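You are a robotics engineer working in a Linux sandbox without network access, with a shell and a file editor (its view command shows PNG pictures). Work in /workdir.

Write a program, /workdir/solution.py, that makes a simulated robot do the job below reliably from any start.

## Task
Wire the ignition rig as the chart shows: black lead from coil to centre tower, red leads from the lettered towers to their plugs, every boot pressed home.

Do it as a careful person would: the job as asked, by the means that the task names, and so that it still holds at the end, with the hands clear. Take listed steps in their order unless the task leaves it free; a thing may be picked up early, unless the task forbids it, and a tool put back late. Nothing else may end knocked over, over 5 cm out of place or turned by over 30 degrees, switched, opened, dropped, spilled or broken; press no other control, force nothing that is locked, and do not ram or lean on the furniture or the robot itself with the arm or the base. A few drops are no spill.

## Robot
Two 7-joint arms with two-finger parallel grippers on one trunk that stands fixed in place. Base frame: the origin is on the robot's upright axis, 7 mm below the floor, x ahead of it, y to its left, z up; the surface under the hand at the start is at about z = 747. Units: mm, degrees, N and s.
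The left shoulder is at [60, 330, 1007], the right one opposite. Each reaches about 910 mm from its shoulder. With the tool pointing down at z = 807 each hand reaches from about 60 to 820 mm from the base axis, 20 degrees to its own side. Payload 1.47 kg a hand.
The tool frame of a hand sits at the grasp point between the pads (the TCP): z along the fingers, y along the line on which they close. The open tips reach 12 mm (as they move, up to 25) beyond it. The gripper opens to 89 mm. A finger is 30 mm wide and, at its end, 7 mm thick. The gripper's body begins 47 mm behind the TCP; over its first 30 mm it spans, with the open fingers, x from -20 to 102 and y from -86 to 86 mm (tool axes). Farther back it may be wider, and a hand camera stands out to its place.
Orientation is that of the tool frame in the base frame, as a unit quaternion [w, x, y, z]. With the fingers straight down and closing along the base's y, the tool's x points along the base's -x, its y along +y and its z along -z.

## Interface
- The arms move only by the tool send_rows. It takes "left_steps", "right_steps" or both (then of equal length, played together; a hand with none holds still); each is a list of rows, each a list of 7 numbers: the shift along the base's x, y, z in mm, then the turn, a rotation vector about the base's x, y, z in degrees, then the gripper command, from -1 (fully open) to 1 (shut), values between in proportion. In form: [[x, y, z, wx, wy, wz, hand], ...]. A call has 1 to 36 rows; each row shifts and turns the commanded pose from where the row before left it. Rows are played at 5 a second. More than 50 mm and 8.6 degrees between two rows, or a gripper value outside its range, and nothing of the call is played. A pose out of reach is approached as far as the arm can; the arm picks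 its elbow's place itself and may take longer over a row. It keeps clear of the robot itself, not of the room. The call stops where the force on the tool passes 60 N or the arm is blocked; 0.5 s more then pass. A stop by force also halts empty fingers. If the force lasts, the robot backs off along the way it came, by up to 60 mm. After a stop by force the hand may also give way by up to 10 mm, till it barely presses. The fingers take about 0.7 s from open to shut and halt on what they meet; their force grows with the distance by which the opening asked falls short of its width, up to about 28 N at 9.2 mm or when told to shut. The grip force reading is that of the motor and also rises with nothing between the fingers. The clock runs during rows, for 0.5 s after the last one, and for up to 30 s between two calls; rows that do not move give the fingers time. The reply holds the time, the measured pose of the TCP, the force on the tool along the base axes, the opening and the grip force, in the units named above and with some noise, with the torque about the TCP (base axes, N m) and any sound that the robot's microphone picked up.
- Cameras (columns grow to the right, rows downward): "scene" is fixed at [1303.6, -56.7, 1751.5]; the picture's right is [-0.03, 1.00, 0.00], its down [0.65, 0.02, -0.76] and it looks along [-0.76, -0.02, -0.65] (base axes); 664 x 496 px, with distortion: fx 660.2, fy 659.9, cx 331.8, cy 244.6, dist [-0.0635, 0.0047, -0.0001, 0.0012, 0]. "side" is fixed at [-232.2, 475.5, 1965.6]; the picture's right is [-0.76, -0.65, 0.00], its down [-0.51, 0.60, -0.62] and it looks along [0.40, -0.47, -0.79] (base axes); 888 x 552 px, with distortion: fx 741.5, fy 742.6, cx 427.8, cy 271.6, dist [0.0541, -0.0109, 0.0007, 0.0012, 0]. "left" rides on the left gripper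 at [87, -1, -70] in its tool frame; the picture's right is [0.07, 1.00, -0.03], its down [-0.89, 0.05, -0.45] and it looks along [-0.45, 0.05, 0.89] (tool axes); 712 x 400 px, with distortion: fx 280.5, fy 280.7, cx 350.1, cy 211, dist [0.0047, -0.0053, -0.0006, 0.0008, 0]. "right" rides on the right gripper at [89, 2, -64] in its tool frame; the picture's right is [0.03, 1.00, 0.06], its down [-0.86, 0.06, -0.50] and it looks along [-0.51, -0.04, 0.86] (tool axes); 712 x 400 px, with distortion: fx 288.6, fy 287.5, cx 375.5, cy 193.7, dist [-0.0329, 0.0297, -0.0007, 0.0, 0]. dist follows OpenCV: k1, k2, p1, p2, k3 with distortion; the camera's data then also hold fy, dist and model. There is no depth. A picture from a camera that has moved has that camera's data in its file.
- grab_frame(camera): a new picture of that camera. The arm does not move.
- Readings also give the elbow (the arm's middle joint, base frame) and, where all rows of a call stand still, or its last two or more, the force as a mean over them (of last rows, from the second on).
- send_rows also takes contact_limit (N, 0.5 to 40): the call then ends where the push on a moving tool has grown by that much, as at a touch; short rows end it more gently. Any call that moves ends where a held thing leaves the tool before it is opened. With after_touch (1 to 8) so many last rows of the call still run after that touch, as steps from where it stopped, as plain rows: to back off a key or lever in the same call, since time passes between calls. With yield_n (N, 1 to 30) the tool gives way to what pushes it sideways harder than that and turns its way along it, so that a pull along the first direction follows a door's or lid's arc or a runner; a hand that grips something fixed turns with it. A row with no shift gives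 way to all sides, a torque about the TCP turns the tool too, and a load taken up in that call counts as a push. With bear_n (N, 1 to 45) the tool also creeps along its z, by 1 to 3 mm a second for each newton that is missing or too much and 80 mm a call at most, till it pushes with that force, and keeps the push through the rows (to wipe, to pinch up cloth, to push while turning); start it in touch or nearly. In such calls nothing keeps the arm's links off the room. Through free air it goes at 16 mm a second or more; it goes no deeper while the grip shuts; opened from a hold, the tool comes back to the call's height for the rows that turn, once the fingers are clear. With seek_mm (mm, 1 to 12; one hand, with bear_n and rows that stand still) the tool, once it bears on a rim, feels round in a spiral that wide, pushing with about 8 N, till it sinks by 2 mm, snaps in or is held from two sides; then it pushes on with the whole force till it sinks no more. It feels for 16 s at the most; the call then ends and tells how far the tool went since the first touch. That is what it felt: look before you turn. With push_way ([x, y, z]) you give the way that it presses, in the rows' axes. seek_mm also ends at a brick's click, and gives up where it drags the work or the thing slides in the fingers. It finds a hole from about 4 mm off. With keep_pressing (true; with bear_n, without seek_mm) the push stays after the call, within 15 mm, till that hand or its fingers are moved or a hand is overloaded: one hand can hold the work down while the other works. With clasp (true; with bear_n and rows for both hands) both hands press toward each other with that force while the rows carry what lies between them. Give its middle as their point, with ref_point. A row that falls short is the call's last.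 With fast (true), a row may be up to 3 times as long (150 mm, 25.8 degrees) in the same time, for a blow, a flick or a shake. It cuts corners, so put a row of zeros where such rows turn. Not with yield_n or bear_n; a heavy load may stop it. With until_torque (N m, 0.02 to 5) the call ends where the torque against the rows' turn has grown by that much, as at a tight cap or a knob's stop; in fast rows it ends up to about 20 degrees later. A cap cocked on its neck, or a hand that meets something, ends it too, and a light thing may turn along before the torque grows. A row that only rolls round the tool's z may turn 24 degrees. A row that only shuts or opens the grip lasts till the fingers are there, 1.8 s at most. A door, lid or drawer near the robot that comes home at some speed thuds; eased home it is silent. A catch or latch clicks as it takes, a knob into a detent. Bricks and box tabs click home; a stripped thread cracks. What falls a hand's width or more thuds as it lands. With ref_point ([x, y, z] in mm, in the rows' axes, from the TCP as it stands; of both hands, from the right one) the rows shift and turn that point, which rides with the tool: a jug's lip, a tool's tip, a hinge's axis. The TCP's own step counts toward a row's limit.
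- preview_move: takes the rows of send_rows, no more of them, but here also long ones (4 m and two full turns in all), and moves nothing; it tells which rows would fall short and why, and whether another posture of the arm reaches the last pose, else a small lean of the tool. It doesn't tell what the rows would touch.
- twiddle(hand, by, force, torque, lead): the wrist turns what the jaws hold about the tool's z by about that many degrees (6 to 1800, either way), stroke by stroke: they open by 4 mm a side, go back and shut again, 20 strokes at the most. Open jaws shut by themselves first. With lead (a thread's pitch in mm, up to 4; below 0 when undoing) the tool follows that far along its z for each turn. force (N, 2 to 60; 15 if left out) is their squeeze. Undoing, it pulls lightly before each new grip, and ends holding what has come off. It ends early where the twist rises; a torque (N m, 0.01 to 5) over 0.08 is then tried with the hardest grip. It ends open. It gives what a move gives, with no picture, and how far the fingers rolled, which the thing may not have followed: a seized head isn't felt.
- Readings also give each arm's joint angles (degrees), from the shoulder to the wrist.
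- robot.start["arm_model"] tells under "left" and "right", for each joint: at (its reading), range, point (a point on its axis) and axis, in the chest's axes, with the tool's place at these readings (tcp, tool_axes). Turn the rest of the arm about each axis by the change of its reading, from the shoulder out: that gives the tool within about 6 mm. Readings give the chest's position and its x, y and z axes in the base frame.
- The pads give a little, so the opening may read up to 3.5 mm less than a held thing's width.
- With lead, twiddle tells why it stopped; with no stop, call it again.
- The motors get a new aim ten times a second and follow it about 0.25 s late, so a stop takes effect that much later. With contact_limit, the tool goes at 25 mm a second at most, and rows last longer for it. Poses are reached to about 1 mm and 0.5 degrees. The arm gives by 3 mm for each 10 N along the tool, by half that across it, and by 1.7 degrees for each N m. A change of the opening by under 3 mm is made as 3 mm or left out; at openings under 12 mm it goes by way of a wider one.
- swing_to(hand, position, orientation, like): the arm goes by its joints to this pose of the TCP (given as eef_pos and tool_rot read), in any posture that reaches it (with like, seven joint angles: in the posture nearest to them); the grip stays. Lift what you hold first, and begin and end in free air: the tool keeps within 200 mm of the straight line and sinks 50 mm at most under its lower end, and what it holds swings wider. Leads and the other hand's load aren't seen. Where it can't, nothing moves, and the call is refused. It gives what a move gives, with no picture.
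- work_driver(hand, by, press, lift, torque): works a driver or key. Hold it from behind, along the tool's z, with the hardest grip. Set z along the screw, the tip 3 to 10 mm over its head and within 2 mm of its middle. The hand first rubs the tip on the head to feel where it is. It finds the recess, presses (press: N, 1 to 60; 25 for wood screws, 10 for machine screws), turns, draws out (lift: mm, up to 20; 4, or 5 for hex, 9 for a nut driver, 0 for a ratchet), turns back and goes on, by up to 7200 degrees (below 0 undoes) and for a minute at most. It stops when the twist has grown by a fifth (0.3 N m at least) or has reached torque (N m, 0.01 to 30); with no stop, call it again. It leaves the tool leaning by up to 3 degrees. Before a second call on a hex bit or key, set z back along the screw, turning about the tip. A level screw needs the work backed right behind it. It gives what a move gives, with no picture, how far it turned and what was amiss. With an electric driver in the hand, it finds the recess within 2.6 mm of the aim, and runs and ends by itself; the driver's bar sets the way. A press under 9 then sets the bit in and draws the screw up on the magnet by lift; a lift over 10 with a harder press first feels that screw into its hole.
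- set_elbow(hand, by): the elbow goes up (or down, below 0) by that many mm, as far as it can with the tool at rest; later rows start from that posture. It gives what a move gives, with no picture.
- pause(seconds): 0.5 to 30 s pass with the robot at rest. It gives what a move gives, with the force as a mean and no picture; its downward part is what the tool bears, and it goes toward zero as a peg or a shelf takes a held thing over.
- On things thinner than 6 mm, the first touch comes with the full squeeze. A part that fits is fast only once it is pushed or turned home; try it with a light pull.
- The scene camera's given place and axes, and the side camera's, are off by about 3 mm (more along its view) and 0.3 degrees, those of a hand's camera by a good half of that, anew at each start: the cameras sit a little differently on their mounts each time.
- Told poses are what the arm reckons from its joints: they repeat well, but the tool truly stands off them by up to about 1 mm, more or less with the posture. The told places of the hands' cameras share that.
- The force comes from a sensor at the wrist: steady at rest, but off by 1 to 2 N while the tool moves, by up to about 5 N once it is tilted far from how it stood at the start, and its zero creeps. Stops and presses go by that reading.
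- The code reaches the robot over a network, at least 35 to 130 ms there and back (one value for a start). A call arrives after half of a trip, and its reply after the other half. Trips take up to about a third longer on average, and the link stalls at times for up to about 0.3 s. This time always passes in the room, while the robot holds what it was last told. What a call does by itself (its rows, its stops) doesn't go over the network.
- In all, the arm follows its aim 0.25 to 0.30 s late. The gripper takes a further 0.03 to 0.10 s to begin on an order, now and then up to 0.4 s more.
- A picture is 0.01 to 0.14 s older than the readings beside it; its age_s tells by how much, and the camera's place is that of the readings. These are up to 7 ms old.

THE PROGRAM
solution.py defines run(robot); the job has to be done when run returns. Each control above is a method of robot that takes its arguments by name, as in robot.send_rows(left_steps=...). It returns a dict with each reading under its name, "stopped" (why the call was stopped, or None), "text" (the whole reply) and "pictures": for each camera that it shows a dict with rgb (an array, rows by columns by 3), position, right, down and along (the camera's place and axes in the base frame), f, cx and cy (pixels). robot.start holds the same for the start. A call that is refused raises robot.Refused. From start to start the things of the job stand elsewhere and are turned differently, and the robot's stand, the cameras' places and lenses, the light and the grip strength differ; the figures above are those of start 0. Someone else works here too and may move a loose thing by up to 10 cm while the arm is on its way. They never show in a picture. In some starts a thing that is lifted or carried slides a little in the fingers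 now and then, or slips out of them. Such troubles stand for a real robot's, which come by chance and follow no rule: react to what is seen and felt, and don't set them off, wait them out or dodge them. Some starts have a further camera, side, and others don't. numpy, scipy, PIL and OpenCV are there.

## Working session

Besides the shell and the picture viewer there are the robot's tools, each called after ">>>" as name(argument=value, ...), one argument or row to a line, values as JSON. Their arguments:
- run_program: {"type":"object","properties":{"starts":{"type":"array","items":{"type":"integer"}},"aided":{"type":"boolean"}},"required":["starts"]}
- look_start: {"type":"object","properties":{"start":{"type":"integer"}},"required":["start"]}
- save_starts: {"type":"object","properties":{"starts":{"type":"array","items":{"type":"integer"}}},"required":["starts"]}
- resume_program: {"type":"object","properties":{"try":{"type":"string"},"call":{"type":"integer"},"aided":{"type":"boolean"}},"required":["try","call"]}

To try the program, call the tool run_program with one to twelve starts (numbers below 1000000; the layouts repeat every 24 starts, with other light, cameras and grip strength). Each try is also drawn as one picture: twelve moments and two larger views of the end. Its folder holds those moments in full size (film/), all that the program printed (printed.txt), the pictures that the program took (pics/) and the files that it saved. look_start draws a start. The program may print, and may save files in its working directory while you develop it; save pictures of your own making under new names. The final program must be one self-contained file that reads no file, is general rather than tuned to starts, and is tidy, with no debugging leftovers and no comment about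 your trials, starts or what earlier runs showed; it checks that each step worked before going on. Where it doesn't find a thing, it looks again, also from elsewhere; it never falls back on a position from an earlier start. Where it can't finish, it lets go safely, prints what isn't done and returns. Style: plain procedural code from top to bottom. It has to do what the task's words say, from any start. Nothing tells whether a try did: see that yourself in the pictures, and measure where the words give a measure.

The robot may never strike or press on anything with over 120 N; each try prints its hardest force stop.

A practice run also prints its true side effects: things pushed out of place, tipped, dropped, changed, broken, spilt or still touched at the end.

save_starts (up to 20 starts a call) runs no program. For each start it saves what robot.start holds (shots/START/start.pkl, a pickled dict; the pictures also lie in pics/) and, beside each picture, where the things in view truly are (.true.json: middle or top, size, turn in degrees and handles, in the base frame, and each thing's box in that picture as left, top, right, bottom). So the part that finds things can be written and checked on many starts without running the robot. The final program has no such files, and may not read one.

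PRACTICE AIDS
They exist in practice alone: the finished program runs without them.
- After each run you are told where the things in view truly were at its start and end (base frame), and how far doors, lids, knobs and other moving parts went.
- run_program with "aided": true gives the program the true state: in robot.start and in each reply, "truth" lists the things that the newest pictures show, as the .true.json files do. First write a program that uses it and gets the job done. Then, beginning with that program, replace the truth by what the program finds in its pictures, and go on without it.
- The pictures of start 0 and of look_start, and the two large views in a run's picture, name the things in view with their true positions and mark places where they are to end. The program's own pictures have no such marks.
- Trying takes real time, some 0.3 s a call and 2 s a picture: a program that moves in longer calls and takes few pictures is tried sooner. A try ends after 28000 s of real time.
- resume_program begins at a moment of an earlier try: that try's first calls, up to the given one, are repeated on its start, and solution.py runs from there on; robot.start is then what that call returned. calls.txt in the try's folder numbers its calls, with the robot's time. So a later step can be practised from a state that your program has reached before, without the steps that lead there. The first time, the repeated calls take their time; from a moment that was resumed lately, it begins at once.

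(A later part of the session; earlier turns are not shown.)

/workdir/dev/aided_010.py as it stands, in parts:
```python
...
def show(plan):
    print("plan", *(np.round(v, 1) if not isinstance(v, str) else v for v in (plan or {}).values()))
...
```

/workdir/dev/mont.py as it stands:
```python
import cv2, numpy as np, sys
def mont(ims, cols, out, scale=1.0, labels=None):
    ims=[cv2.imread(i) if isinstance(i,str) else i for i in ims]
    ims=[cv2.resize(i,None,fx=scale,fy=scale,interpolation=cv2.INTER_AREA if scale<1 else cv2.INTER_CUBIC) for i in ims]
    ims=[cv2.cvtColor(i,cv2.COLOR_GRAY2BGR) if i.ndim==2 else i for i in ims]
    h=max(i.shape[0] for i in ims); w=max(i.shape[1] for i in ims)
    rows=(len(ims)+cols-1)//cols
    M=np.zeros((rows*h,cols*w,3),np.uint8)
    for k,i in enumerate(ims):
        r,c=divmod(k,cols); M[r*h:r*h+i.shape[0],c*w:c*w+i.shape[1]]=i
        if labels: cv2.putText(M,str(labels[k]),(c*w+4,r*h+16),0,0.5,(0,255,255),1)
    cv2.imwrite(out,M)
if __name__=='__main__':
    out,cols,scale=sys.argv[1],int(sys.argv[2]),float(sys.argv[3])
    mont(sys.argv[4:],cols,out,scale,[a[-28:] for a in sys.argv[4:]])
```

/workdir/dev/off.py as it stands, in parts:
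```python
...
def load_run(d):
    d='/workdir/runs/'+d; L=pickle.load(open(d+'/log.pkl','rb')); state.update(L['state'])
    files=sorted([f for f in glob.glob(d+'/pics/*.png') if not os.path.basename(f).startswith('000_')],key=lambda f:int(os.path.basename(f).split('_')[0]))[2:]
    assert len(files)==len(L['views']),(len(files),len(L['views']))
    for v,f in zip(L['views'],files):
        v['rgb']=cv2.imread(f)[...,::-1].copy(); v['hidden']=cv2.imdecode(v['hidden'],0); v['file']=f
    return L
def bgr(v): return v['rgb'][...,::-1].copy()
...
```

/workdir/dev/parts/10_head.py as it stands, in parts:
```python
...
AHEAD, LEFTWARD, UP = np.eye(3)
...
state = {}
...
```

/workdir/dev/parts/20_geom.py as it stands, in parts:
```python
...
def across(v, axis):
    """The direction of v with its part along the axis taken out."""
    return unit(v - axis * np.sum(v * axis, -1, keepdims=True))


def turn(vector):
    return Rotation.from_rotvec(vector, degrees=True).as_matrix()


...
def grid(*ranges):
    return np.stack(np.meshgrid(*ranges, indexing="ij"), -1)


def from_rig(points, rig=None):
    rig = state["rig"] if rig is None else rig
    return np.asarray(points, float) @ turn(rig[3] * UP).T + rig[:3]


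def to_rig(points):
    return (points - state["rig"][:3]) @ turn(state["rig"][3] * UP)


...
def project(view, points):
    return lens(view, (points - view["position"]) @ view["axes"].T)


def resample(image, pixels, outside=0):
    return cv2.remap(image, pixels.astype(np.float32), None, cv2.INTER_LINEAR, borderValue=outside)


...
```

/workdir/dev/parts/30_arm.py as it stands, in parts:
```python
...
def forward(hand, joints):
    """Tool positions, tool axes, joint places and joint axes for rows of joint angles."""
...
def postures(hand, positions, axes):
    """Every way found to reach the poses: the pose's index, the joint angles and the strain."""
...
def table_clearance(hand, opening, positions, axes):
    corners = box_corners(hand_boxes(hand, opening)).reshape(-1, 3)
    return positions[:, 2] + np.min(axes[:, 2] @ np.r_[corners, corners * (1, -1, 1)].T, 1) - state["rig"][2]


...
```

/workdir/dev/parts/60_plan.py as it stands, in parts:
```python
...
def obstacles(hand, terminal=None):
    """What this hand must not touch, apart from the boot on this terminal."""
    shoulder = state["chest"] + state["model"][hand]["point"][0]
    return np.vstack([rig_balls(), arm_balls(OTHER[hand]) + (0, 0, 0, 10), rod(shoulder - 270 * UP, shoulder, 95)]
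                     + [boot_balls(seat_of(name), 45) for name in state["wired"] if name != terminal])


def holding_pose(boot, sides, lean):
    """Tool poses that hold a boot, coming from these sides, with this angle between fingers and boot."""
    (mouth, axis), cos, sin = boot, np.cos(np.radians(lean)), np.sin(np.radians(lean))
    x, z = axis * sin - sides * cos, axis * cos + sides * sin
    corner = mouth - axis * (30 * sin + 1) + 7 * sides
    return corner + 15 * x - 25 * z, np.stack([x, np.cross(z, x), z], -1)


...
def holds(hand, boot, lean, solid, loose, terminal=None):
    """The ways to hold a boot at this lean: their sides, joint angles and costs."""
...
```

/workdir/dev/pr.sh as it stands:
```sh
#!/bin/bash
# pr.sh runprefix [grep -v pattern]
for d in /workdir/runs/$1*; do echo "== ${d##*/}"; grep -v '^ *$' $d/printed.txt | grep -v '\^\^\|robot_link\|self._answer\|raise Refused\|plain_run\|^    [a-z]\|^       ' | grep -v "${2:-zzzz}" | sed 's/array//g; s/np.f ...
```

>>> run_program(
  starts=[0,1,4,13,18,21],
  aided=true,
)

```text
start 0: the program ran to its end; ended at 626 s after 478 calls; force stops 0; side effects: none; picture: runs/011_start0/film.png
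truly, at the start (base frame, mm): black ignition lead middle [418.0, 20.0, 752.0]; black lead boot middle [431.0, 171.0, 756.0], turned -2.0 degrees; black lead boot middle [391.0, -127.0, 756.0], turned -5.0 degrees; red ignition lead middle [271.0, -102.0, 751.0]; red lead boot middle [229.0, 142.0, 756.0], turned 21.0 degrees; red lead boot middle [219.0, -348.0, 756.0], turned -19.0 degrees; red ignition lead middle [334.0, -7.0, 752.0]; red lead boot middle [393.0, 231.0, 756.0], turned -8.0 degrees; red lead boot middle [334.0, -259.0, 757.0], turned -1.0 degrees; red ignition lead middle [333.0, -169.0, 754.0]; red lead boot middle [233.0, 63.0, 756.0], turned 32.0 degrees; red lead boot middle [366.0, -421.0, 756.0], turned 180.0 degrees; red ignition lead middle [464.0, 27.0, 751.0]; red lead boot middle [470.0, 283.0, 756.0], turned 10.0 degrees; red lead boot middle [424.0, -226.0, 756.0], turned -22.0 degrees; wiring chart middle [709.0, -256.0, 882.0], turned -92.0 degrees
truly, at the end (base frame, mm): black ignition lead middle [544.0, 13.0, 970.0]; black lead boot middle [540.0, 75.0, 885.0], turned -1.0 degrees; black lead boot middle [535.0, -48.0, 895.0], turned -164.0 degrees; red ignition lead middle [465.0, -439.0, 764.0]; red lead boot middle [598.0, -365.0, 759.0], turned -7.0 degrees; red lead boot middle [481.0, -337.0, 796.0], turned 92.0 degrees; red ignition lead middle [350.0, -71.0, 764.0]; red lead boot middle [362.0, 159.0, 756.0], turned -4.0 degrees; red lead boot middle [487.0, -227.0, 797.0], turned 87.0 degrees; red ignition lead middle [343.0, -121.0, 765.0]; red lead boot middle [303.0, 123.0, 757.0], turned 8.0 degrees; red lead boot middle [483.0, -282.0, 796.0], turned -94.0 degrees; red ignition lead middle [390.0, -2.0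, 762.0]; red lead boot middle [447.0, 233.0, 757.0], turned -22.0 degrees; red lead boot middle [490.0, -172.0, 797.0], turned 87.0 degrees

start 1: the program ran to its end; ended at 674 s after 514 calls; force stops 0; side effects: none; picture: runs/011_start1/film.png
truly, at the start (base frame, mm): black ignition lead middle [588.0, 102.0, 759.0]; black lead boot middle [663.0, 233.0, 760.0], turned -38.0 degrees; black lead boot middle [494.0, -17.0, 759.0], turned -42.0 degrees; red ignition lead middle [320.0, -31.0, 754.0]; red lead boot middle [402.0, 208.0, 759.0], turned -26.0 degrees; red lead boot middle [308.0, -283.0, 759.0], turned 9.0 degrees; red ignition lead middle [375.0, 24.0, 757.0]; red lead boot middle [406.0, 273.0, 759.0], turned -41.0 degrees; red lead boot middle [357.0, -231.0, 759.0], turned -9.0 degrees; red ignition lead middle [558.0, -156.0, 761.0]; red lead boot middle [519.0, 86.0, 760.0], turned 12.0 degrees; red lead boot middle [465.0, -371.0, 760.0], turned -65.0 degrees; red ignition lead middle [455.0, 0.0, 754.0]; red lead boot middle [498.0, 253.0, 759.0], turned -10.0 degrees; red lead boot middle [407.0, -253.0, 759.0], turned -10.0 degrees
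truly, at the end (base frame, mm): black ignition lead middle [673.0, 60.0, 970.0]; black lead boot middle [675.0, 124.0, 887.0], turned -56.0 degrees; black lead boot middle [648.0, 2.0, 896.0], turned -101.0 degrees; red ignition lead middle [529.0, -118.0, 885.0]; red lead boot middle [664.0, -27.0, 883.0], turned 82.0 degrees; red lead boot middle [544.0, -270.0, 800.0], turned 75.0 degrees; red ignition lead middle [566.0, -77.0, 895.0]; red lead boot middle [676.0, 21.0, 883.0], turned -19.0 degrees; red lead boot middle [556.0, -217.0, 800.0], turned 73.0 degrees; red ignition lead middle [523.0, -31.0, 902.0]; red lead boot middle [628.0, 33.0, 883.0], turned -27.0 degrees; red lead boot middle [582.0, -110.0, 800.0], turned 76.0 degrees; red ignition lead middle [515.0, -78.0, 903.0]; red lead boot middle [617.0, -15.0, 883.0], turned -7.0 degrees; red lead boot middle [569.0, -163.0, 800.0], turned 76.0 degrees

start 4: the program ran to its end; ended at 749 s after 546 calls; force stops 0; side effects: none; picture: runs/011_start4/film.png
truly, at the start (base frame, mm): black ignition lead middle [605.0, 152.0, 755.0]; black lead boot middle [597.0, 297.0, 759.0], turned -11.0 degrees; black lead boot middle [606.0, 6.0, 759.0], turned -13.0 degrees; red ignition lead middle [359.0, -111.0, 753.0]; red lead boot middle [422.0, 138.0, 759.0], turned -19.0 degrees; red lead boot middle [328.0, -366.0, 759.0], turned 3.0 degrees; red ignition lead middle [460.0, 49.0, 754.0]; red lead boot middle [419.0, 300.0, 759.0], turned 10.0 degrees; red lead boot middle [431.0, -201.0, 759.0], turned -21.0 degrees; red ignition lead middle [477.0, -94.0, 756.0]; red lead boot middle [538.0, 156.0, 760.0], turned -27.0 degrees; red lead boot middle [428.0, -347.0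, 759.0], turned -10.0 degrees; red ignition lead middle [514.0, 29.0, 754.0]; red lead boot middle [482.0, 284.0, 759.0], turned 5.0 degrees; red lead boot middle [538.0, -228.0, 759.0], turned 5.0 degrees
truly, at the end (base frame, mm): black ignition lead middle [715.0, 83.0, 970.0]; black lead boot middle [713.0, 147.0, 888.0], turned -46.0 degrees; black lead boot middle [700.0, 21.0, 897.0], turned -22.0 degrees; red ignition lead middle [601.0, -116.0, 901.0]; red lead boot middle [720.0, -5.0, 884.0], turned 77.0 degrees; red lead boot middle [628.0, -260.0, 801.0], turned 66.0 degrees; red ignition lead middle [615.0, -70.0, 886.0]; red lead boot middle [726.0, 44.0, 883.0], turned -12.0 degrees; red lead boot middle [635.0, -206.0, 800.0], turned 81.0 degrees; red ignition lead middle [572.0, -70.0, 901.0]; red lead boot middle [671.0, 0.0, 883.0], turned -3.0 degrees; red lead boot middle [640.0, -152.0, 800.0], turned 82.0 degrees; red ignition lead middle [580.0, -25.0, 903.0]; red lead boot middle [677.0, 50.0, 884.0], turned -33.0 degrees; red lead boot middle [646.0, -97.0, 799.0], turned 87.0 degrees

start 13: the program ran to its end; ended at 491 s after 358 calls; force stops 0; side effects: none; picture: runs/011_start13/film.png
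truly, at the start (base frame, mm): black ignition lead middle [493.0, 129.0, 751.0]; black lead boot middle [501.0, 280.0, 755.0], turned -7.0 degrees; black lead boot middle [471.0, -20.0, 755.0], turned -15.0 degrees; red ignition lead middle [318.0, -99.0, 750.0]; red lead boot middle [326.0, 156.0, 755.0], turned 5.0 degrees; red lead boot middle [301.0, -355.0, 755.0], turned -2.0 degrees; red ignition lead middle [363.0, 56.0, 754.0]; red lead boot middle [404.0, 291.0, 756.0], turned -149.0 degrees; red lead boot middle [217.0, -146.0, 751.0], turned -51.0 degrees; red ignition lead middle [369.0, -53.0, 750.0]; red lead boot middle [401.0, 203.0, 755.0], turned -8.0 degrees; red lead boot middle [335.0, -308.0, 755.0], turned -7.0 degrees; red ignition lead middle [475.0, -43.0, 754.0]; red lead boot middle [583.0, 180.0, 763.0], turned 140.0 degrees; red lead boot middle [464.0, -292.0, 755.0], turned 8.0 degrees; wiring chart middle [749.0, -341.0, 888.0], turned -109.0 degrees
truly, at the end (base frame, mm): black ignition lead middle [595.0, 81.0, 968.0]; black lead boot middle [598.0, 144.0, 884.0], turned -45.0 degrees; black lead boot middle [584.0, 20.0, 893.0], turned -84.0 degrees; red ignition lead middle [309.0, -98.0, 750.0]; red lead boot middle [322.0, 157.0, 755.0], turned -5.0 degrees; red lead boot middle [301.0, -354.0, 755.0], turned -2.0 degrees; red ignition lead middle [279.0, 145.0, 700.0]; red lead boot middle [438.0, 291.0, 755.0], turned 152.0 degrees; red lead boot middle [190.0, 72.0, 504.0], turned -11.0 degrees; red ignition lead middle [374.0, 39.0, 762.0]; red lead boot middle [400.0, 258.0, 755.0], turned -38.0 degrees; red lead boot middle [531.0, -99.0, 796.0], turned 86.0 degrees; red ignition lead middle [451.0, 7.0, 764.0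]; red lead boot middle [585.0, 189.0, 764.0], turned 121.0 degrees; red lead boot middle [525.0, -153.0, 796.0], turned 82.0 degrees

start 18: the program ran to its end; ended at 739 s after 563 calls; force stops 0; side effects: none; picture: runs/011_start18/film.png
truly, at the start (base frame, mm): black ignition lead middle [608.0, 37.0, 746.0]; black lead boot middle [582.0, 184.0, 748.0], turned -27.0 degrees; black lead boot middle [612.0, -111.0, 746.0], turned -3.0 degrees; red ignition lead middle [445.0, -45.0, 742.0]; red lead boot middle [443.0, 201.0, 746.0], turned 14.0 degrees; red lead boot middle [358.0, -277.0, 746.0], turned -32.0 degrees; red ignition lead middle [565.0, 16.0, 748.0]; red lead boot middle [521.0, 265.0, 747.0], turned -161.0 degrees; red lead boot middle [654.0, -219.0, 754.0], turned -150.0 degrees; red ignition lead middle [556.0, -171.0, 743.0]; red lead boot middle [529.0, 82.0, 746.0], turned -175.0 degrees; red lead boot middle [597.0, -423.0, 746.0], turned 7.0 degrees; red ignition lead middle [568.0, -17.0, 745.0]; red lead boot middle [602.0, 235.0, 746.0], turned -6.0 degrees; red lead boot middle [507.0, -264.0, 746.0], turned 167.0 degrees
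truly, at the end (base frame, mm): black ignition lead middle [708.0, 101.0, 951.0]; black lead boot middle [708.0, 165.0, 871.0], turned -70.0 degrees; black lead boot middle [699.0, 39.0, 879.0], turned -72.0 degrees; red ignition lead middle [605.0, -103.0, 886.0]; red lead boot middle [719.0, 12.0, 868.0], turned 79.0 degrees; red lead boot middle [642.0, -245.0, 790.0], turned 67.0 degrees; red ignition lead middle [614.0, -49.0, 845.0]; red lead boot middle [723.0, 63.0, 868.0], turned 138.0 degrees; red lead boot middle [646.0, -190.0, 787.0], turned -98.0 degrees; red ignition lead middle [573.0, -61.0, 884.0]; red lead boot middle [669.0, 17.0, 868.0], turned -3.0 degrees; red lead boot middle [650.0, -137.0, 788.0], turned 89.0 degrees; red ignition lead middle [581.0, -5.0, 890.0]; red lead boot middle [675.0, 67.0, 867.0], turned 85.0 degrees; red lead boot middle [656.0, -82.0, 788.0], turned -94.0 degrees

start 21: the program ran to its end; ended at 353 s after 261 calls; force stops 0; side effects: none; picture: runs/011_start21/film.png
truly, at the start (base frame, mm): black ignition lead middle [483.0, 103.0, 743.0]; black lead boot middle [494.0, 244.0, 746.0], turned 2.0 degrees; black lead boot middle [476.0, -41.0, 746.0], turned 0.0 degrees; red ignition lead middle [248.0, -98.0, 742.0]; red lead boot middle [267.0, 156.0, 746.0], turned -5.0 degrees; red lead boot middle [224.0, -352.0, 746.0], turned -5.0 degrees; red ignition lead middle [382.0, 85.0, 742.0]; red lead boot middle [356.0, 336.0, 746.0], turned 14.0 degrees; red lead boot middle [371.0, -169.0, 746.0], turned -3.0 degrees; red ignition lead middle [468.0, 34.0, 753.0]; red lead boot middle [469.0, 285.0, 746.0], turned -10.0 degrees; red lead boot middle [526.0, -204.0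, 798.0], turned 53.0 degrees; red ignition lead middle [398.0, -84.0, 742.0]; red lead boot middle [403.0, 170.0, 746.0], turned -1.0 degrees; red lead boot middle [389.0, -339.0, 746.0], turned 0.0 degrees
truly, at the end (base frame, mm): black ignition lead middle [323.0, 131.0, 743.0]; black lead boot middle [319.0, 273.0, 746.0], turned 9.0 degrees; black lead boot middle [327.0, -13.0, 746.0], turned 4.0 degrees; red ignition lead middle [248.0, -98.0, 742.0]; red lead boot middle [267.0, 156.0, 746.0], turned -5.0 degrees; red lead boot middle [224.0, -352.0, 746.0], turned -5.0 degrees; red ignition lead middle [382.0, 85.0, 742.0]; red lead boot middle [356.0, 336.0, 746.0], turned 14.0 degrees; red lead boot middle [371.0, -169.0, 746.0], turned -3.0 degrees; red ignition lead middle [468.0, 34.0, 749.0]; red lead boot middle [469.0, 285.0, 746.0], turned -10.0 degrees; red lead boot middle [526.0, -201.0, 796.0], turned 54.0 degrees; red ignition lead middle [398.0, -84.0, 742.0]; red lead boot middle [403.0, 170.0, 746.0], turned -1.0 degrees; red lead boot middle [389.0, -339.0, 746.0], turned 0.0 degrees
```

```bash
cd /workdir/dev && ./pr.sh 011_start0 'boots\|push' | tail -45; ./pr.sh 011_start13 'push' | tail -32;  ./pr.sh 011_start21 push
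```

```text
253 PLAN 1 right 85 3.5 True [-106 -207   11] [-0.2 -1.   0.1] [ 17   6   0 145 -12  32 129] [ 20  10   0 133  -3  32  26]
260  close 0.88 len 52 moved [ 0.1  0.1 -0.6] err [1.3 0.9 0.2]
263  short 0.3 [ 0.  -0.4  0.2]
267  held w18.0 axial 1.0 side -0.1 y 0.9 lean -1 [ 0.1  0.1 -0.7]
272  held w18.0 axial 0.8 side 0.2 y -0.6 lean -3 [ 0.2  0.6 -0.1]
274  depth 0 0 11.3 0.6 0.7
292  pairs 1>1:7/20
292 PLAN 2 right 85 2.1 True [-187 -245   10] [-0.  -1.   0.1] [ 17  -8   0 164 -17  27 122] [ 13   7   0 137  -2  30  19]
300  close 0.88 len 53 moved [ 1.8 -1.7  0.3] err [ 0.2 -0.5 -0.9]
303  short 0.3 [-0.2  0.   0.1]
307  held w18.8 axial -0.6 side -1.0 y 0.2 lean -1 [ 0.  -0.1 -0.7]
312  held w19.1 axial -1.3 side -0.4 y -0.6 lean -3 [ 0.5  0.3 -0.1]
314  depth 0 0 9.8 1.4 0.6
338  pairs 1>1:6/33 2>4:10/12
338 PLAN 3 right 85 2.7 True [-148 -406   11] [-0.1 -1.   0.2] [-13  -3   0 159 -32  25 112] [  6   5   0 140  -1  29  11]
345  close 0.86 len 52 moved [ 1.4 -1.2 -1.7] err [-0.6 -0.3 -0.5]
348  short 0.1 [-0.1  0.4  0.1]
352  held w18.0 axial -0.2 side -0.2 y 0.3 lean -1 [-0.1  0.  -0.3]
357  held w18.0 axial -0.9 side -1.1 y -0.6 lean 2 [ 0.3 -0.2  0. ]
359  depth 0 0 11.1 1.2 0.7
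377  pairs 1>1:6/56 2>2:10/12 3>5:13/19
377 PLAN 4 right 70 15.0 True [-303 -341    8] [-0.3 -0.9  0.1] [ -83  -72   86  161 -118  -58 -126] [ -3   0   0 151 -41  10  38]
385  close 0.88 len 52 moved [1.1 0.2 1.8] err [ 1.4 -0.1 -0.5]
388  short 0.1 [ 0.4  0.2 -0.3]
392  held w18.0 axial -0.2 side -0.5 y 1.5 lean -1 [-0.3  0.1 -0.4]
REFUSED right [ 219.3 -348.6  811.8] [ 221.4 -349.3  868.6] [ -81.8  -64.7   76.2  160.3 -129.9  -57.8 -124.7] [ -80.7  -66.5   65.1  156.  -140.1  -66.  -124.2] [ 330.   490.1 1070.1]
{'text': 'every row is in reach'}
   rows: None [1.  0.  0.1] [0.2 0.3 0.2] [ -65.6  -37.5   66.7  151.8 -163.   -52.4  -88.3]
REFUSED right [ 327.6 -324.1  870.7] [ 418.8 -321.5  909.3] [ -53.1  -53.    36.   172.3 -113.9  -34.3  -75.4] [-29.4 -36.6  20.3 173.  -68.3  -9.1 -24.5] [ 330.   490.1 1070.1]
{'text': 'every row is in reach'}
   rows: None [-0.2  0.8  0.7] [-0.   0.1  0.2] [-58.5 -46.4  44.3 167.8 -84.8 -28.9  -1.4]
REFUSED right [ 418.6 -320.7  910. ] [ 445.2 -324.9  868.8] [-58.5 -46.4  44.3 167.8 -84.8 -28.9  -1.4] [  1.6 -16.9   0.  158.9 -25.8  20.4  26.6] [ 330.1  490.  1070.1]
{'text': 'every row is in reach'}
   rows: None [0.3 0.1 0.2] [-0.   0.1 -0.1] [-100.6  -56.2   77.4  137.7 -107.7  -56.2  118.5]
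398  held w18.3 axial 25.1 side -5.1 y -54.9 lean -0 [-0.2  0.4 -0.7]
400  depth 0 0 8.8 0.7 0.6
431  pairs 1>0:6/99 2>1:8/34 3>2:10/36 4>3:105/99 WRONG
C: the lead can't be followed to its free end
439  pairs 1>0:8/11 2>1:11/39 3>2:9/40 4>3:103/99 WRONG
C: the lead can't be followed to its free end
450  pairs 1>1:8/76 2>0:10/30 3>2:8/17 4>3:105/99 WRONG
C: the lead can't be followed to its free end
460  pairs 1>0:6/93 2>1:10/15 3>2:9/29 4>3:105/99 WRONG
C: the lead can't be followed to its free end
END clock 625.8 cpu 51 wired ['coil', 'centre', '1', '2', '3', '4']
211  pairs 1>5:16/42
2: no unused red lead is in sight and in reach
221  boots 0.71(3) 0.68(4) 0.66(2) 0.65(3) 0.53(133) 0.46(5) 0.43(41)
221  pairs 1>5:16/41
221 PLAN 2 right 70 14.2 True [ -70 -349    7] [ 0.1 -1.   0. ] [ 10   7  -1 147 -65  23 155] [ 20  11   0 135 -32  17  58]
228  close 0.87 len 52 moved [-1.1 -0.1  2.4] err [ 2.  -0.3 -0. ]
231  short 3.7 [-0.2  0.   0.3]
236  short 3.9 [-0.4  0.2  0.8]
241  short 3.9 [-0.4  0.3  0.8]
245  held w18.7 axial -0.7 side -0.6 y 2.2 lean 0 [-0.2  0.1 -0.2]
2: the grip is too shallow to press with
265  boots 0.78(1) 0.73(4) 0.67(3) 0.65(5) 0.55(132) 0.47(4) 0.43(44)
265  pairs 1>5:16/40
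265 PLAN 2 right 85 3.7 True [-143 -348    7] [-0.1 -1.   0. ] [  9   1   0 153 -15  27 119] [ 20  16   0 124  -4  34  31]
272  close 0.88 len 51 moved [-1.2  0.6  2.3] err [ 0.9  0.  -0.7]
275  short 0.2 [0.2 0.1 0.5]
279  held w17.6 axial -0.0 side -1.6 y -0.4 lean 1 [ 0.   0.  -0.1]
284  held w18.0 axial -0.7 side -1.1 y 0.3 lean -0 [ 0.2 -0.1  0. ]
286  depth 0 0 8.5 1.5 -0.4
310  boots 0.66(2) 0.66(4) 0.64(9) 0.55(135) 0.46(4) 0.44(44)
310  pairs 1>4:15/41 2>2:12/27
3: no unused red lead is in sight and in reach
320  boots 0.67(3) 0.66(3) 0.64(4) 0.50(131) 0.47(4) 0.44(46)
320  pairs 1>4:15/41 2>2:12/31
3: no unused red lead is in sight and in reach
330  boots 0.72(7) 0.67(4) 0.66(3) 0.54(135) 0.45(5) 0.43(46)
330  pairs 1>4:16/41 2>0:9/30
3: no unused red lead is in sight and in reach
340  boots 0.66(2) 0.66(6) 0.65(10) 0.55(133) 0.47(4) 0.44(44)
340  pairs 1>4:16/42 2>2:12/29
3: no unused red lead is in sight and in reach
END clock 491.3 cpu 48 wired ['coil', 'centre', '1', '2']
== 011_start21
rig [554.6  15.1 736.5  -4.3] 0.53 80
66  boots 0.72(5) 0.64(28) 0.42(16)
66 PLAN coil left 68 4.8 True [-84 246   6] [-0.1  1.  -0. ] [ 18  20   0 127 -26  43 134] [ -1  17   0 129  91  62  35]
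73  close 0.82 len 42 moved [ 2.4 -4.9  3.7] err [-1.9 -2.7  1.6]
76  short 0.4 [-0.4  0.5  1.9]
80  held w15.7 axial 2.0 side 0.2 y -0.3 lean -3 [-0.1 -0.4  0.1]
89  boots 0.51(34) 0.40(58) 0.38(80)
89 PLAN centre right 45 1.3 True [-306  -74   51] [-0.3 -0.6 -0.7] [ 52  -6   0 150  17  37 140] [ 35  13   0 123  93  14  72]
95  close 0.29 len 46 moved [ 7.3 -7.3 13.2] err [  5.1   4.  -18.6]
coil: the boot is not where it was seen
119  boots 0.73(6) 0.66(5)
119 PLAN coil left 45 5.1 True [-263  263    4] [-0.2  1.  -0. ] [ 49  13 -14 144 -29  59 160] [  7  10   0 127  69  42  61]
126  close 0.88 len 42 moved [ 1.6 -4.   5.2] err [-1.5 -1.5  0.2]
129  short 0.2 [-0.1 -0.3  0.7]
133  held w15.2 axial 0.6 side 0.4 y -1.5 lean -4 [-0.1 -0.3  0.5]
142  boots 0.46(8) 0.44(98) 0.36(156)
coil: no boot of the black lead is in sight and in reach
167  boots 0.74(5) 0.67(4) 0.46(56)
167 PLAN coil left 45 1.9 True [-262  260    6] [-0.2  1.  -0.1] [ 42   9  -8 148 -31  56 159] [  7  10   0 127  69  42  61]
174  close 0.87 len 43 moved [ 1.7 -3.2  3.7] err [-0.9 -1.4  0.3]
177  short 0.3 [ 0.  -0.3  1. ]
181  held w15.7 axial 1.1 side -1.4 y 1.5 lean -1 [-0.2 -0.4  0.5]
190  boots 0.41(98) 0.36(49) 0.35(14)
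coil: no boot of the black lead is in sight and in reach
213  boots 0.75(8) 0.68(5) 0.40(88)
213 PLAN coil left 45 5.3 True [-264  264    3] [-0.2  1.  -0.1] [ 45  11 -11 147 -31  57 160] [  7  10   0 127  69  42  61]
220  close 0.88 len 42 moved [ 2.4 -5.5  6.5] err [-0.6 -1.4  0.2]
223  short 0.5 [ 0.  -0.3  1.1]
227  held w15.2 axial 1.1 side -1.6 y 0.1 lean -1 [ 0.2 -0.6  0.4]
236  boots 0.45(66) 0.41(100) 0.39(13)
coil: no boot of the black lead is in sight and in reach
END clock 353.3 cpu 22 wired []
```

```bash
cd /workdir/dev && for s in 1 4 18; do grep -v '^ *$' ../runs/011_start$s/printed.txt | grep -v 'boots' | sed 's/  push//g' | awk '/PLAN/{printf "\n%s %s %s %s %s:", $1,$3,$4,$5,$6; next} /close/{printf " c%s err %s", $3, substr($0,index($0,"err")+4); next} /held/{printf " held(%s,%s,%s)",$5,$7,$11; next} /short/{printf " short %s",$3; next} /depth/{printf " depth %s",$5; next} /relaxed/{next} {printf "\n%s", substr($0,1,200)}'; echo; done
```

```text
rig [646.    2.8 747.9 -13.9] 0.57 84
65 coil left 55 2.8: c0.85 err [-0.3 -0.1 -0.1] short 0.4 held(-0.2,-2.0,-1)
88 centre right 45 1.0: c0.91 err [ 0.7  0.8 -0.6] short -0.2 held(-1.1,1.1,-2) held(-2.1,-1.5,1) depth 8.5 held(-1.2,-2.1,5) depth 7.7
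152 1 right 85 1.9: c0.87 err [-1.5 -0.8 -0.8] short -0.5 held(-1.4,0.8,-4) held(-0.6,0.1,-3) depth 8.8
196  pairs 1>1:6/14
196 2 right 85 2.2: c0.87 err [-0.  -1.1 -1.1] short -0.3 held(-0.9,-1.1,-1) held(-0.2,-0.5,-2) depth 9.6
239  pairs 1>3:12/24 2>4:12/30
239 3 right 85 2.8: c0.84 err [-0.9 -1.2 -0.2] short 0.3 held(-1.6,-0.8,-2) held(-0.4,-0.3,-2) depth 10.2
282  pairs 1>1:5/16 2>2:9/23 3>5:13/16
282 4 right 70 4.1: c0.88 err [-0.9 -1.  -1.6] short 1.5 held(-0.9,-1.7,-0) held(0.2,-2.8,0) depth 10.0
328  pairs 1>0:7/26 2>1:8/21 3>2:12/29 4>3:13/29
328 C left 45 5.2: c0.75 err [ 1.   1.5 -0.8] short 0.8 held(-1.7,-1.0,-0) held(-2.1,-0.7,2) depth 9.8
375  pairs 1>0:6/22 2>2:8/21 3>1:8/99
375 B left 45 5.7: c0.86 err [ 0.2  0.8 -1.9] short 0.7 held(0.4,-0.8,-2) held(11.9,-9.4,2) depth 8.9
420  pairs 1>0:6/21 2>1:8/22
420 D left 45 4.5: c0.84 err [ 1.1  1.2 -2.1] short 0.1 held(-0.6,-0.5,-2)
REFUSED left [513.1 134.7 924.2] [526.9  33.4 925.7] [ 25.6  -2.4  -1.3 132.5  -6.4  33.9 133.3] [ 42.1   6.   -0.1 139.1  45.1 -13.1 145.1] [ 329.8 -490.1 1069.5]
{'text': 'every row is in reach'}
   rows: None [-0.1  0.4  1.3] [-0.   0.3 -0.2] [ 68.9   5.8 -32.2 142.4  17.4 -12.6 170.8] held(-2.3,-1.5,2) depth 9.8
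464  pairs 1>0:6/99
464 A left 45 2.0: c0.86 err [-0.1 -0.6 -0.1] short 0.8 held(-0.1,-1.7,-0) held(-2.5,-2.7,3) depth 10.2
END clock 674.1 cpu 51 wired ['coil', 'centre', '1', '2', '3', '4', 'C', 'B', 'D', 'A']

rig [698.9  22.5 748.7  -6.8] 0.64 84
71 coil left 45 1.3: c0.89 err [1.  0.2 0.1] short -0.8 held(-0.8,-0.3,-1)
94 centre right 45 0.8: c0.82 err [ 0.1  0.9 -2.6] short 0.0 held(-2.6,-1.4,-5) held(-0.1,-2.4,2) depth 6.9 held(-2.4,-2.1,-3) depth 8.8
162 1 right 85 2.4: c0.87 err [ 0.3 -0.3 -1.1] short -0.1 held(-0.0,1.1,-2) held(-0.9,-0.7,-0) depth 8.5
205  pairs 1>2:8/11 WRONG
205 2 right 85 3.6: c0.85 err [ 0.  -0.9 -0.1] short -0.0 held(-0.7,0.0,-1) held(-0.5,0.8,-2) depth 8.2
249  pairs 1>4:6/7 WRONG 2>2:6/41
249 3 right 85 2.5: c0.86 err [-0.8 -1.1 -1.2] short -0.6 held(-0.7,-0.1,-1) held(-0.7,-0.6,-0) depth 8.8
293  pairs 1>0:6/39 2>2:6/20 3>3:8/42
293 4 right 85 2.7: c0.86 err [ 0.4 -0.4  0.4] short 0.5 held(-1.0,0.4,-3) held(-0.4,0.4,-3) depth 9.0
341  pairs 1>0:6/39 2>1:6/54 3>2:6/41 4>3:9/52
341 C right 45 6.4: c0.86 err [-1.   1.5 -0.1] short 1.3 held(-1.5,-0.1,-2) held(-0.5,0.6,-2) depth 9.7
399  pairs 1>0:6/39 2>1:6/53 3>2:7/39
399 B left 45 7.6: c0.86 err [ 1.2  0.8 -0. ] short 0.1 held(-1.7,0.7,-3) held(-0.9,-1.1,0) depth 9.6
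449  pairs 1>0:6/39 2>1:6/54
449 D left 45 3.0: c0.87 err [0.6 1.1 0.2] short 0.3 held(-1.6,1.1,-3) held(-0.8,-0.7,0) depth 9.0
496  pairs 1>0:6/99
496 A left 45 1.5: c0.86 err [-0.2  0.6 -0. ] short -0.4 held(-1.1,-0.1,-1) held(-1.3,-0.5,0) depth 8.8
END clock 749.0 cpu 51 wired ['coil', 'centre', '1', '2', '3', '4', 'C', 'B', 'D', 'A']

rig [696.7  40.9 737.1  -4.6] 0.61 104
66 coil left 45 2.6: c0.85 err [-1.1 -0.5  2.4] short 0.4 held(0.1,2.3,0)
89 centre right 45 0.7: c0.87 err [-1.5 -0.5  1. ] short -0.3 held(0.3,2.4,-3) held(0.6,2.0,3) depth 9.7 held(-0.1,2.1,-2) depth 7.2
144 1 right 85 1.8: c0.85 err [ 0.3 -0.1  0.8] short -0.1 held(-0.4,-0.8,1) held(0.2,-0.2,0) depth 11.1
184  pairs 1>2:6/33
184 2 right 70 7.5: c0.78 err [-1.3  6.4  2.7] short 7.6 short 23.5 short 19.2 held(5.8,38.0,-7)
2: the right hand holds no single boot
227  pairs 1>3:6/33
227 2 right 70 2.6: c0.88 err [-0.1  0.  -0.5] short -0.1 held(0.5,-0.7,0) held(0.9,-0.2,-0) depth 11.5
266  pairs 1>1:7/36 2>2:6/6 WRONG
266 3 right 85 5.2: c0.88 err [ 0.9  0.5 -1.3] short 5.7 short 5.8 short 5.0 held(0.8,-0.9,2)
3: the grip is too shallow to press with
310  pairs 1>0:6/27 2>3:6/14 WRONG
310 3 right 85 1.9: c0.87 err [ 0.2  0.3 -1.2] short -0.2 held(-0.1,-0.4,-1) held(-0.2,-2.4,3) depth 11.8
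348  pairs 1>1:6/99 2>2:6/6 WRONG 3>0:6/91
348 4 right 85 2.2: c0.86 err [-0.3 -0.6  1.3] short 1.0 held(-0.4,1.7,-4) held(0.4,0.8,-3) depth 12.3
390  pairs 1>1:6/99 2>2:7/61 3>0:6/10 4>3:11/22
390 C right 45 5.2: c0.71 err [-2.1 -0.1 -1.1] short 1.6 held(-0.4,0.1,-1) held(-0.7,-0.4,-0) depth 11.1
440  pairs 1>2:7/99 2>1:6/17 3>0:6/8
440 B left 45 6.5: c0.87 err [-0.2  0.5 -0.8] short 0.1 held(-0.5,-1.2,1) held(-1.0,0.4,-1) depth 11.0
480  pairs 1>1:7/99 2>0:7/99
480 D left 45 3.0: c0.86 err [-0.1  0.3  1. ] short 0.5 held(-0.4,-1.1,1) held(-0.7,-1.1,3) depth 10.7
519  pairs 1>0:7/99
519 A left 45 1.8: c0.85 err [-0.8 -0.5  2.8] short 0.0 held(0.1,2.5,-3) held(0.3,3.8,-2) depth 9.2
END clock 738.6 cpu 62 wired ['coil', 'centre', '1', '2', '3', '4', 'C', 'B', 'D', 'A']
```

```bash
cd /workdir/dev && cat > show.py <<'E'
from off import *
# show.py cols scale run call call ... [run call ...]; a call 'a-b' is a range
ims=[];lab=[]
for a in sys.argv[3:]:
    if '_' in a: L=load_run(a); d=a; continue
    lo,hi=map(int,(a.split('-')*2)[:2])
    for v in L['views']:
        if lo<=v['call']<=hi: ims.append(bgr(v)); lab.append(f"{d[4:]} {v['call']} {to_rig(v['position']).astype(int)}")
mont(ims,int(sys.argv[1]),'../v/a.png',float(sys.argv[2]),lab)
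E
python3 show.py 4 0.62 011_start21 84-95 011_start13 56-66 298-310 011_start0 420-431; grep -v '^ *$' ../runs/011_start13/printed.txt | grep -v push | head -32 | cut -c1-150
```

```text
rig [583.6  20.8 744.8  -7.4] 0.55 86
69  boots 0.89(1) 0.85(3) 0.45(34)
69 PLAN coil left 45 1.4 True [-114  270    8] [ 0.1  1.  -0. ] [ 24  26   0 122 -50  60 145] [  7  13   0 122  69  40  65]
76  close 0.87 len 49 moved [-0.6 -0.2  1. ] err [-0.5 -0.3 -0.3]
79  short -0.5 [0.6 0.6 0.4]
83  held w17.6 axial -0.0 side -1.0 y -0.9 lean -0 [ 0.5 -0.1 -0.2]
92  boots 0.89(3) 0.37(36) 0.34(145)
92 PLAN centre right 45 1.1 True [-171  -86   44] [-0.  -0.4 -0.9] [ 39   1   0 147  31  16 112] [ 35  17   0 118  88  12  79]
98  close 0.91 len 47 moved [ 0.1  0.3 -1.6] err [ 0.9 -0.1  1. ]
101  short 0.6 [-0.1 -0.2  0.2]
105  held w19.1 axial 1.8 side 1.3 y 0.6 lean -4 [0.1 1.  0.4]
110  held w17.6 axial -0.3 side -3.2 y -0.5 lean 3 [-0.1 -1.6  0.1]
112  depth 0 0 4.5 0.8 0.1
132  held w19.1 axial 1.5 side -0.3 y 1.0 lean -2 [ 0.  -0.5  0. ]
134  depth 0 0 6.1 0.3 -0.9
157  boots 0.81(1) 0.78(3) 0.75(1) 0.75(1) 0.71(4) 0.65(5) 0.62(4) 0.55(2)
157 PLAN 1 right 85 4.5 True [-203 -383    6] [-0.1 -1.   0. ] [  6  -9  -1 166 -16  25 117] [ 26  20   0 117  -4  37  37]
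164  close 0.86 len 51 moved [-0.8  1.5  0.9] err [ 0.1  0.6 -2.5]
167  short -0.0 [-0.2 -0.3  0.3]
171  held w17.6 axial 0.1 side 0.4 y -0.4 lean -2 [-0.3  0.  -0.1]
176  held w17.6 axial -0.4 side -0.2 y 0.9 lean 0 [ 0.  -0.5  0. ]
178  depth 0 0 8.2 1.5 -0.6
201  boots 0.78(4) 0.66(2) 0.66(6) 0.62(5) 0.55(134) 0.46(4) 0.43(44)
201  pairs 1>5:16/40
2: no unused red lead is in sight and in reach
211  boots 0.79(2) 0.68(8) 0.66(3) 0.60(5) 0.49(129) 0.46(3) 0.44(46) 0.43(115)
211  pairs 1>5:16/42
2: no unused red lead is in sight and in reach
221  boots 0.71(3) 0.68(4) 0.66(2) 0.65(3) 0.53(133) 0.46(5) 0.43(41)
221  pairs 1>5:16/41
221 PLAN 2 right 70 14.2 True [ -70 -349    7] [ 0.1 -1.   0. ] [ 10   7  -1 147 -65  23 155] [ 20  11   0 135 -32  17  58]
228  close 0.87 len 52 moved [-1.1 -0.1  2.4] err [ 2.  -0.3 -0. ]
```

View /workdir/v/a.png

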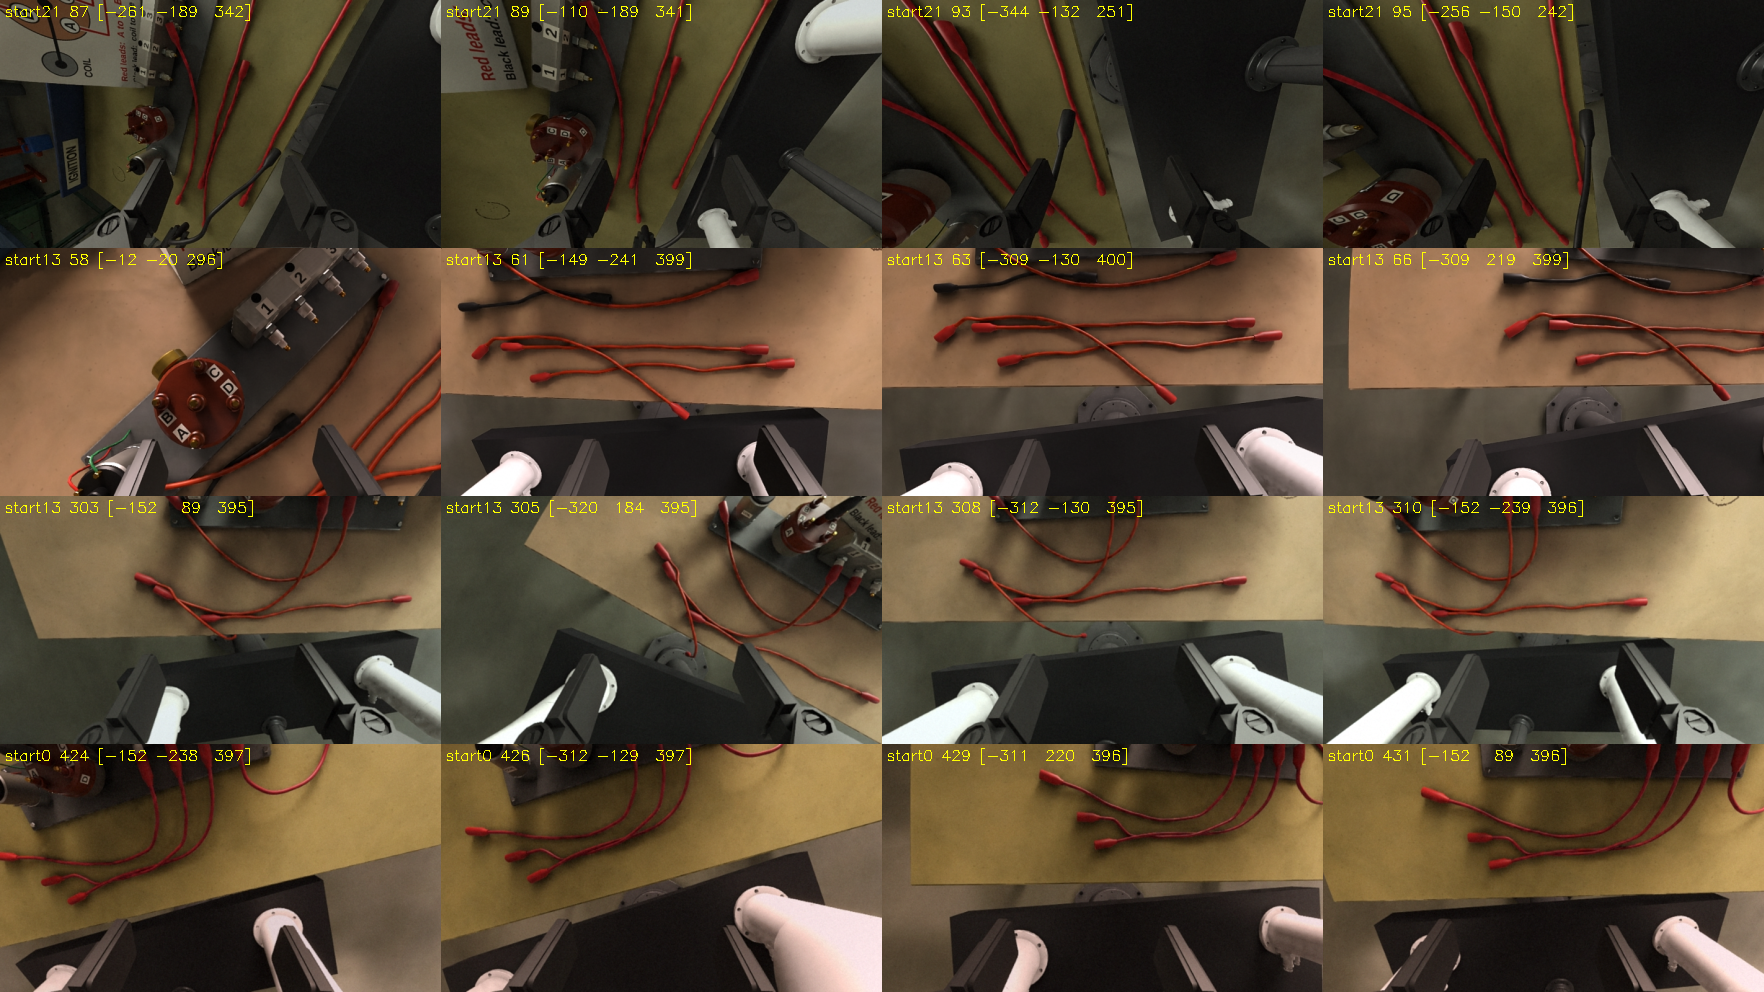

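```bash
cd /workdir/dev && python3 show.py 4 0.62 011_start18 186-212 268-294 011_start18 30-34 011_start21 28-34; cat >> off.py <<'E'
def at(L,call):
    v=[v for v in L['views'] if v['call']<=call][-1]; state['reading']=v['reading']; state['wired']=list(v['wired']); state['held']={}; return v
def notes(L,kind): return [(L['views'][n[1]-1]['call'],)+n[2:] for n in L['notes'] if n[0]==kind]
E
cat > t15.py <<'E'
from off import *
L=load_run('011_start0'); at(L,377); p=[n[1] for n in notes(L,'plan') if n[0]==377][0]; print(p['boot'], state['model']['right']['range'])
for lean in (85,70,55):
    s,j,c=holds('right',p['boot'],lean,obstacles('right'),p['loose'])
    for i in np.argsort(c)[:3]: print(lean,s[i],j[i].astype(int),c[i].round(1))
first=across(-UP,p['boot'][1]); sides=turn(np.arange(-30,31,7.5)[:,None]*p['boot'][1])@first
P,A=holding_pose(p['boot'],sides,85); i,j,s=postures('right',P,A)
for a,b,c in zip(i,j,s):
    if abs(b[2])<30 and b[5]>0: print(sides[a],b.astype(int),c.round(1),forward('right',b[None])[2][0,4],table_clearance('right',26,P,A)[a].round(1))
E
python3 t15.py
```

```text
[[ 210.7 -371.9  753.7]
 [  -0.3   -0.9    0.1]] [[-175.0, 175.0], [-116.0, 118.0], [-175.0, 175.0], [-3.0, 181.0], [-175.0, 175.0], [-95.0, 178.0], [-175.0, 175.0]]
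85 [-0.  -0.1 -1. ] [ -86  -28   75  163 -142  -30 -117] 11.8
85 [-0.1 -0.  -1. ] [  69   18  -76  154 -159  -32  -97] 12.6
70 [-0.  -0.1 -1. ] [ -83  -72   86  161 -118  -58 -126] 8.0
70 [-0.1 -0.  -1. ] [  78   34  -69  148 -158  -39  -84] 11.7
70 [ 0.1 -0.1 -1. ] [ -72  -58   84  163 -126  -43 -110] 15.7
55 [-0.  -0.1 -1. ] [ 16 -10  10 169 -30  54 160] 3.8
55 [-0.1 -0.  -1. ] [ 23  -6   0 166 -28  57 153] 4.8
55 [-0.  -0.1 -1. ] [ 106  -94  -89  162  -76  131 -157] 4.9
[-0.5  0.1 -0.9] [ -6  -5   0 162  -2  54 104] 0.1 [ 289.7 -356.2 1019.3] -10.1
[-0.4  0.1 -0.9] [ -4 -13   0 168  -4  49 107] 0.9 [ 256.4 -348.  1026.3] -8.1
```

View /workdir/v/a.png

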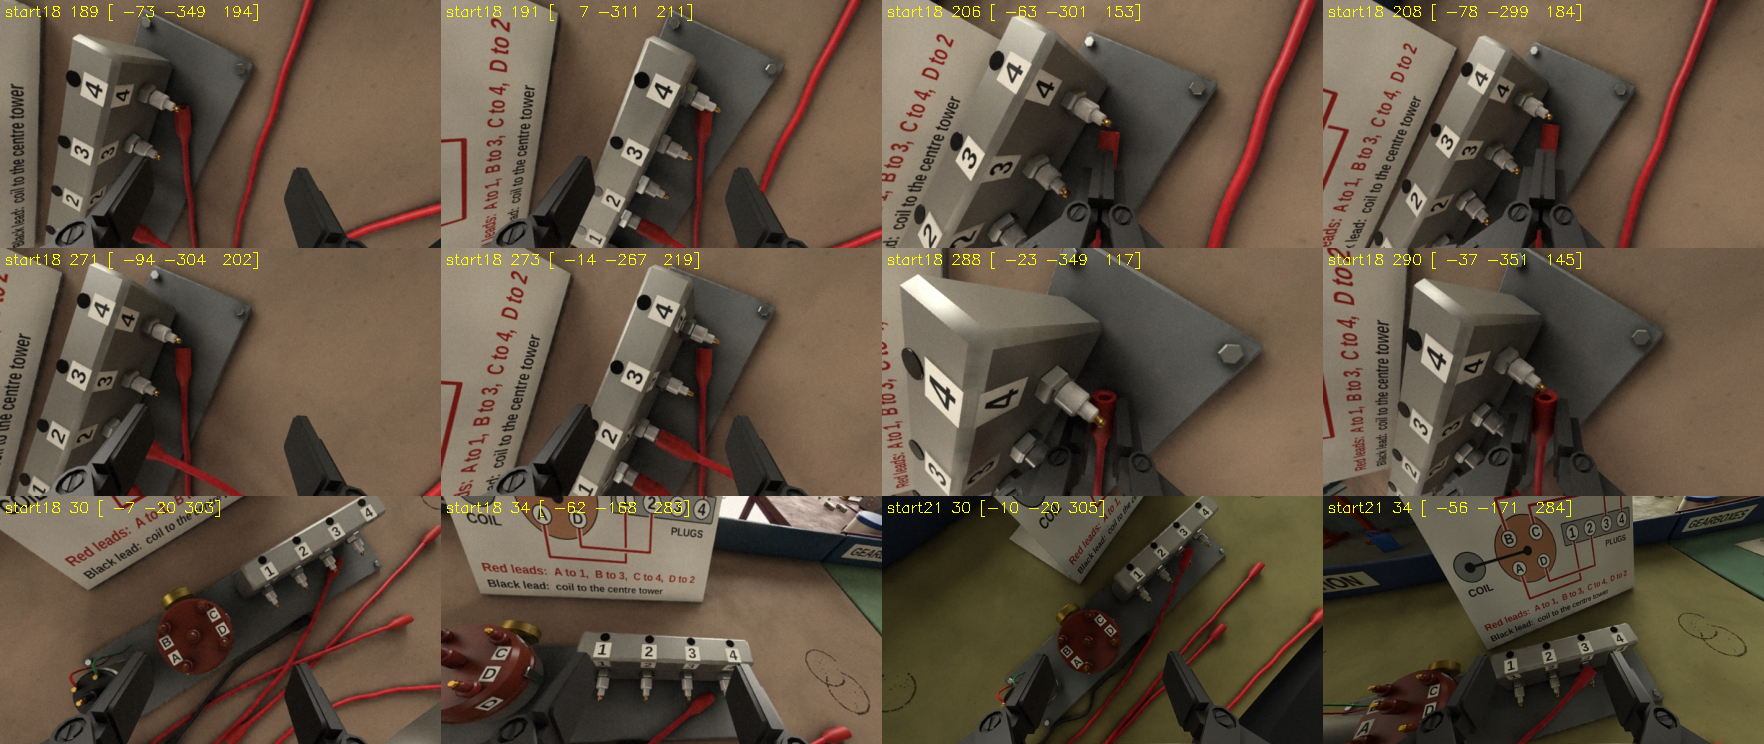

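```bash
cd /workdir/dev && cat > t16.py <<'E'
from off import *
ims=[]
for d in sorted(glob.glob('../runs/01[01]_*')):
    L=load_run(d[8:]); c=[t for v in L['views'] for t in v['truth'] if 'chart' in t['name']][0]
    print(d[8:],to_rig(np.array(c['centre'])),{k:v for k,v in c.items() if k not in('centre','box','name')},state['rig'][3].round())
    for v in L['views']:
        if 'read_chart' in v['where']:
            P=grid(np.arange(260,20,-0.7),np.arange(120,-480,-0.7),[50.])[:,:,0]
            ims.append(resample(bgr(v),project(v,from_rig(P))))
mont(ims,2,'../v/a.png',0.9)
E
python3 t16.py
```

```text
010_start15 [ 220.2 -282.   143.2] {'size': [451.0, 207.0, 285.0], 'yaw': -96.0, 'tilt': 0, 'foot_top_z': [741.0, 1026.0]} -1.0
010_start2 [ 267.7 -241.1  139. ] {'size': [438.0, 201.0, 277.0], 'yaw': -98.0, 'tilt': 0, 'foot_top_z': [735.0, 1012.0]} -4.0
010_start4 [ 301.6 -113.6  126.2] {'size': [398.0, 183.0, 252.0], 'yaw': -95.0, 'tilt': 0, 'foot_top_z': [750.0, 1001.0]} -7.0
010_start6 [ 199.8 -289.   140.4] {'size': [442.0, 203.0, 279.0], 'yaw': -81.0, 'tilt': 0, 'foot_top_z': [733.0, 1012.0]} 6.0
011_start0 [ 186.9 -196.4  136.3] {'size': [426.0, 195.0, 269.0], 'yaw': -92.0, 'tilt': 0, 'foot_top_z': [747.0, 1016.0]} -3.0
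011_start1 [ 266.9 -259.4  138.1] {'size': [430.0, 197.0, 272.0], 'yaw': -113.0, 'tilt': 0, 'foot_top_z': [750.0, 1022.0]} -14.0
011_start13 [ 210.4 -337.6  143.2] {'size': [449.0, 206.0, 284.0], 'yaw': -109.0, 'tilt': 0, 'foot_top_z': [746.0, 1030.0]} -7.0
011_start18 [273.9 -83.  135.9] {'size': [425.0, 195.0, 269.0], 'yaw': -91.0, 'tilt': 0, 'foot_top_z': [738.0, 1007.0]} -5.0
011_start21 [ 248.  -241.3  133.5] {'size': [419.0, 192.0, 265.0], 'yaw': -82.0, 'tilt': 0, 'foot_top_z': [738.0, 1003.0]} -4.0
011_start4 [ 301.6 -113.7  126.3] {'size': [398.0, 183.0, 252.0], 'yaw': -95.0, 'tilt': 0, 'foot_top_z': [750.0, 1001.0]} -7.0
```

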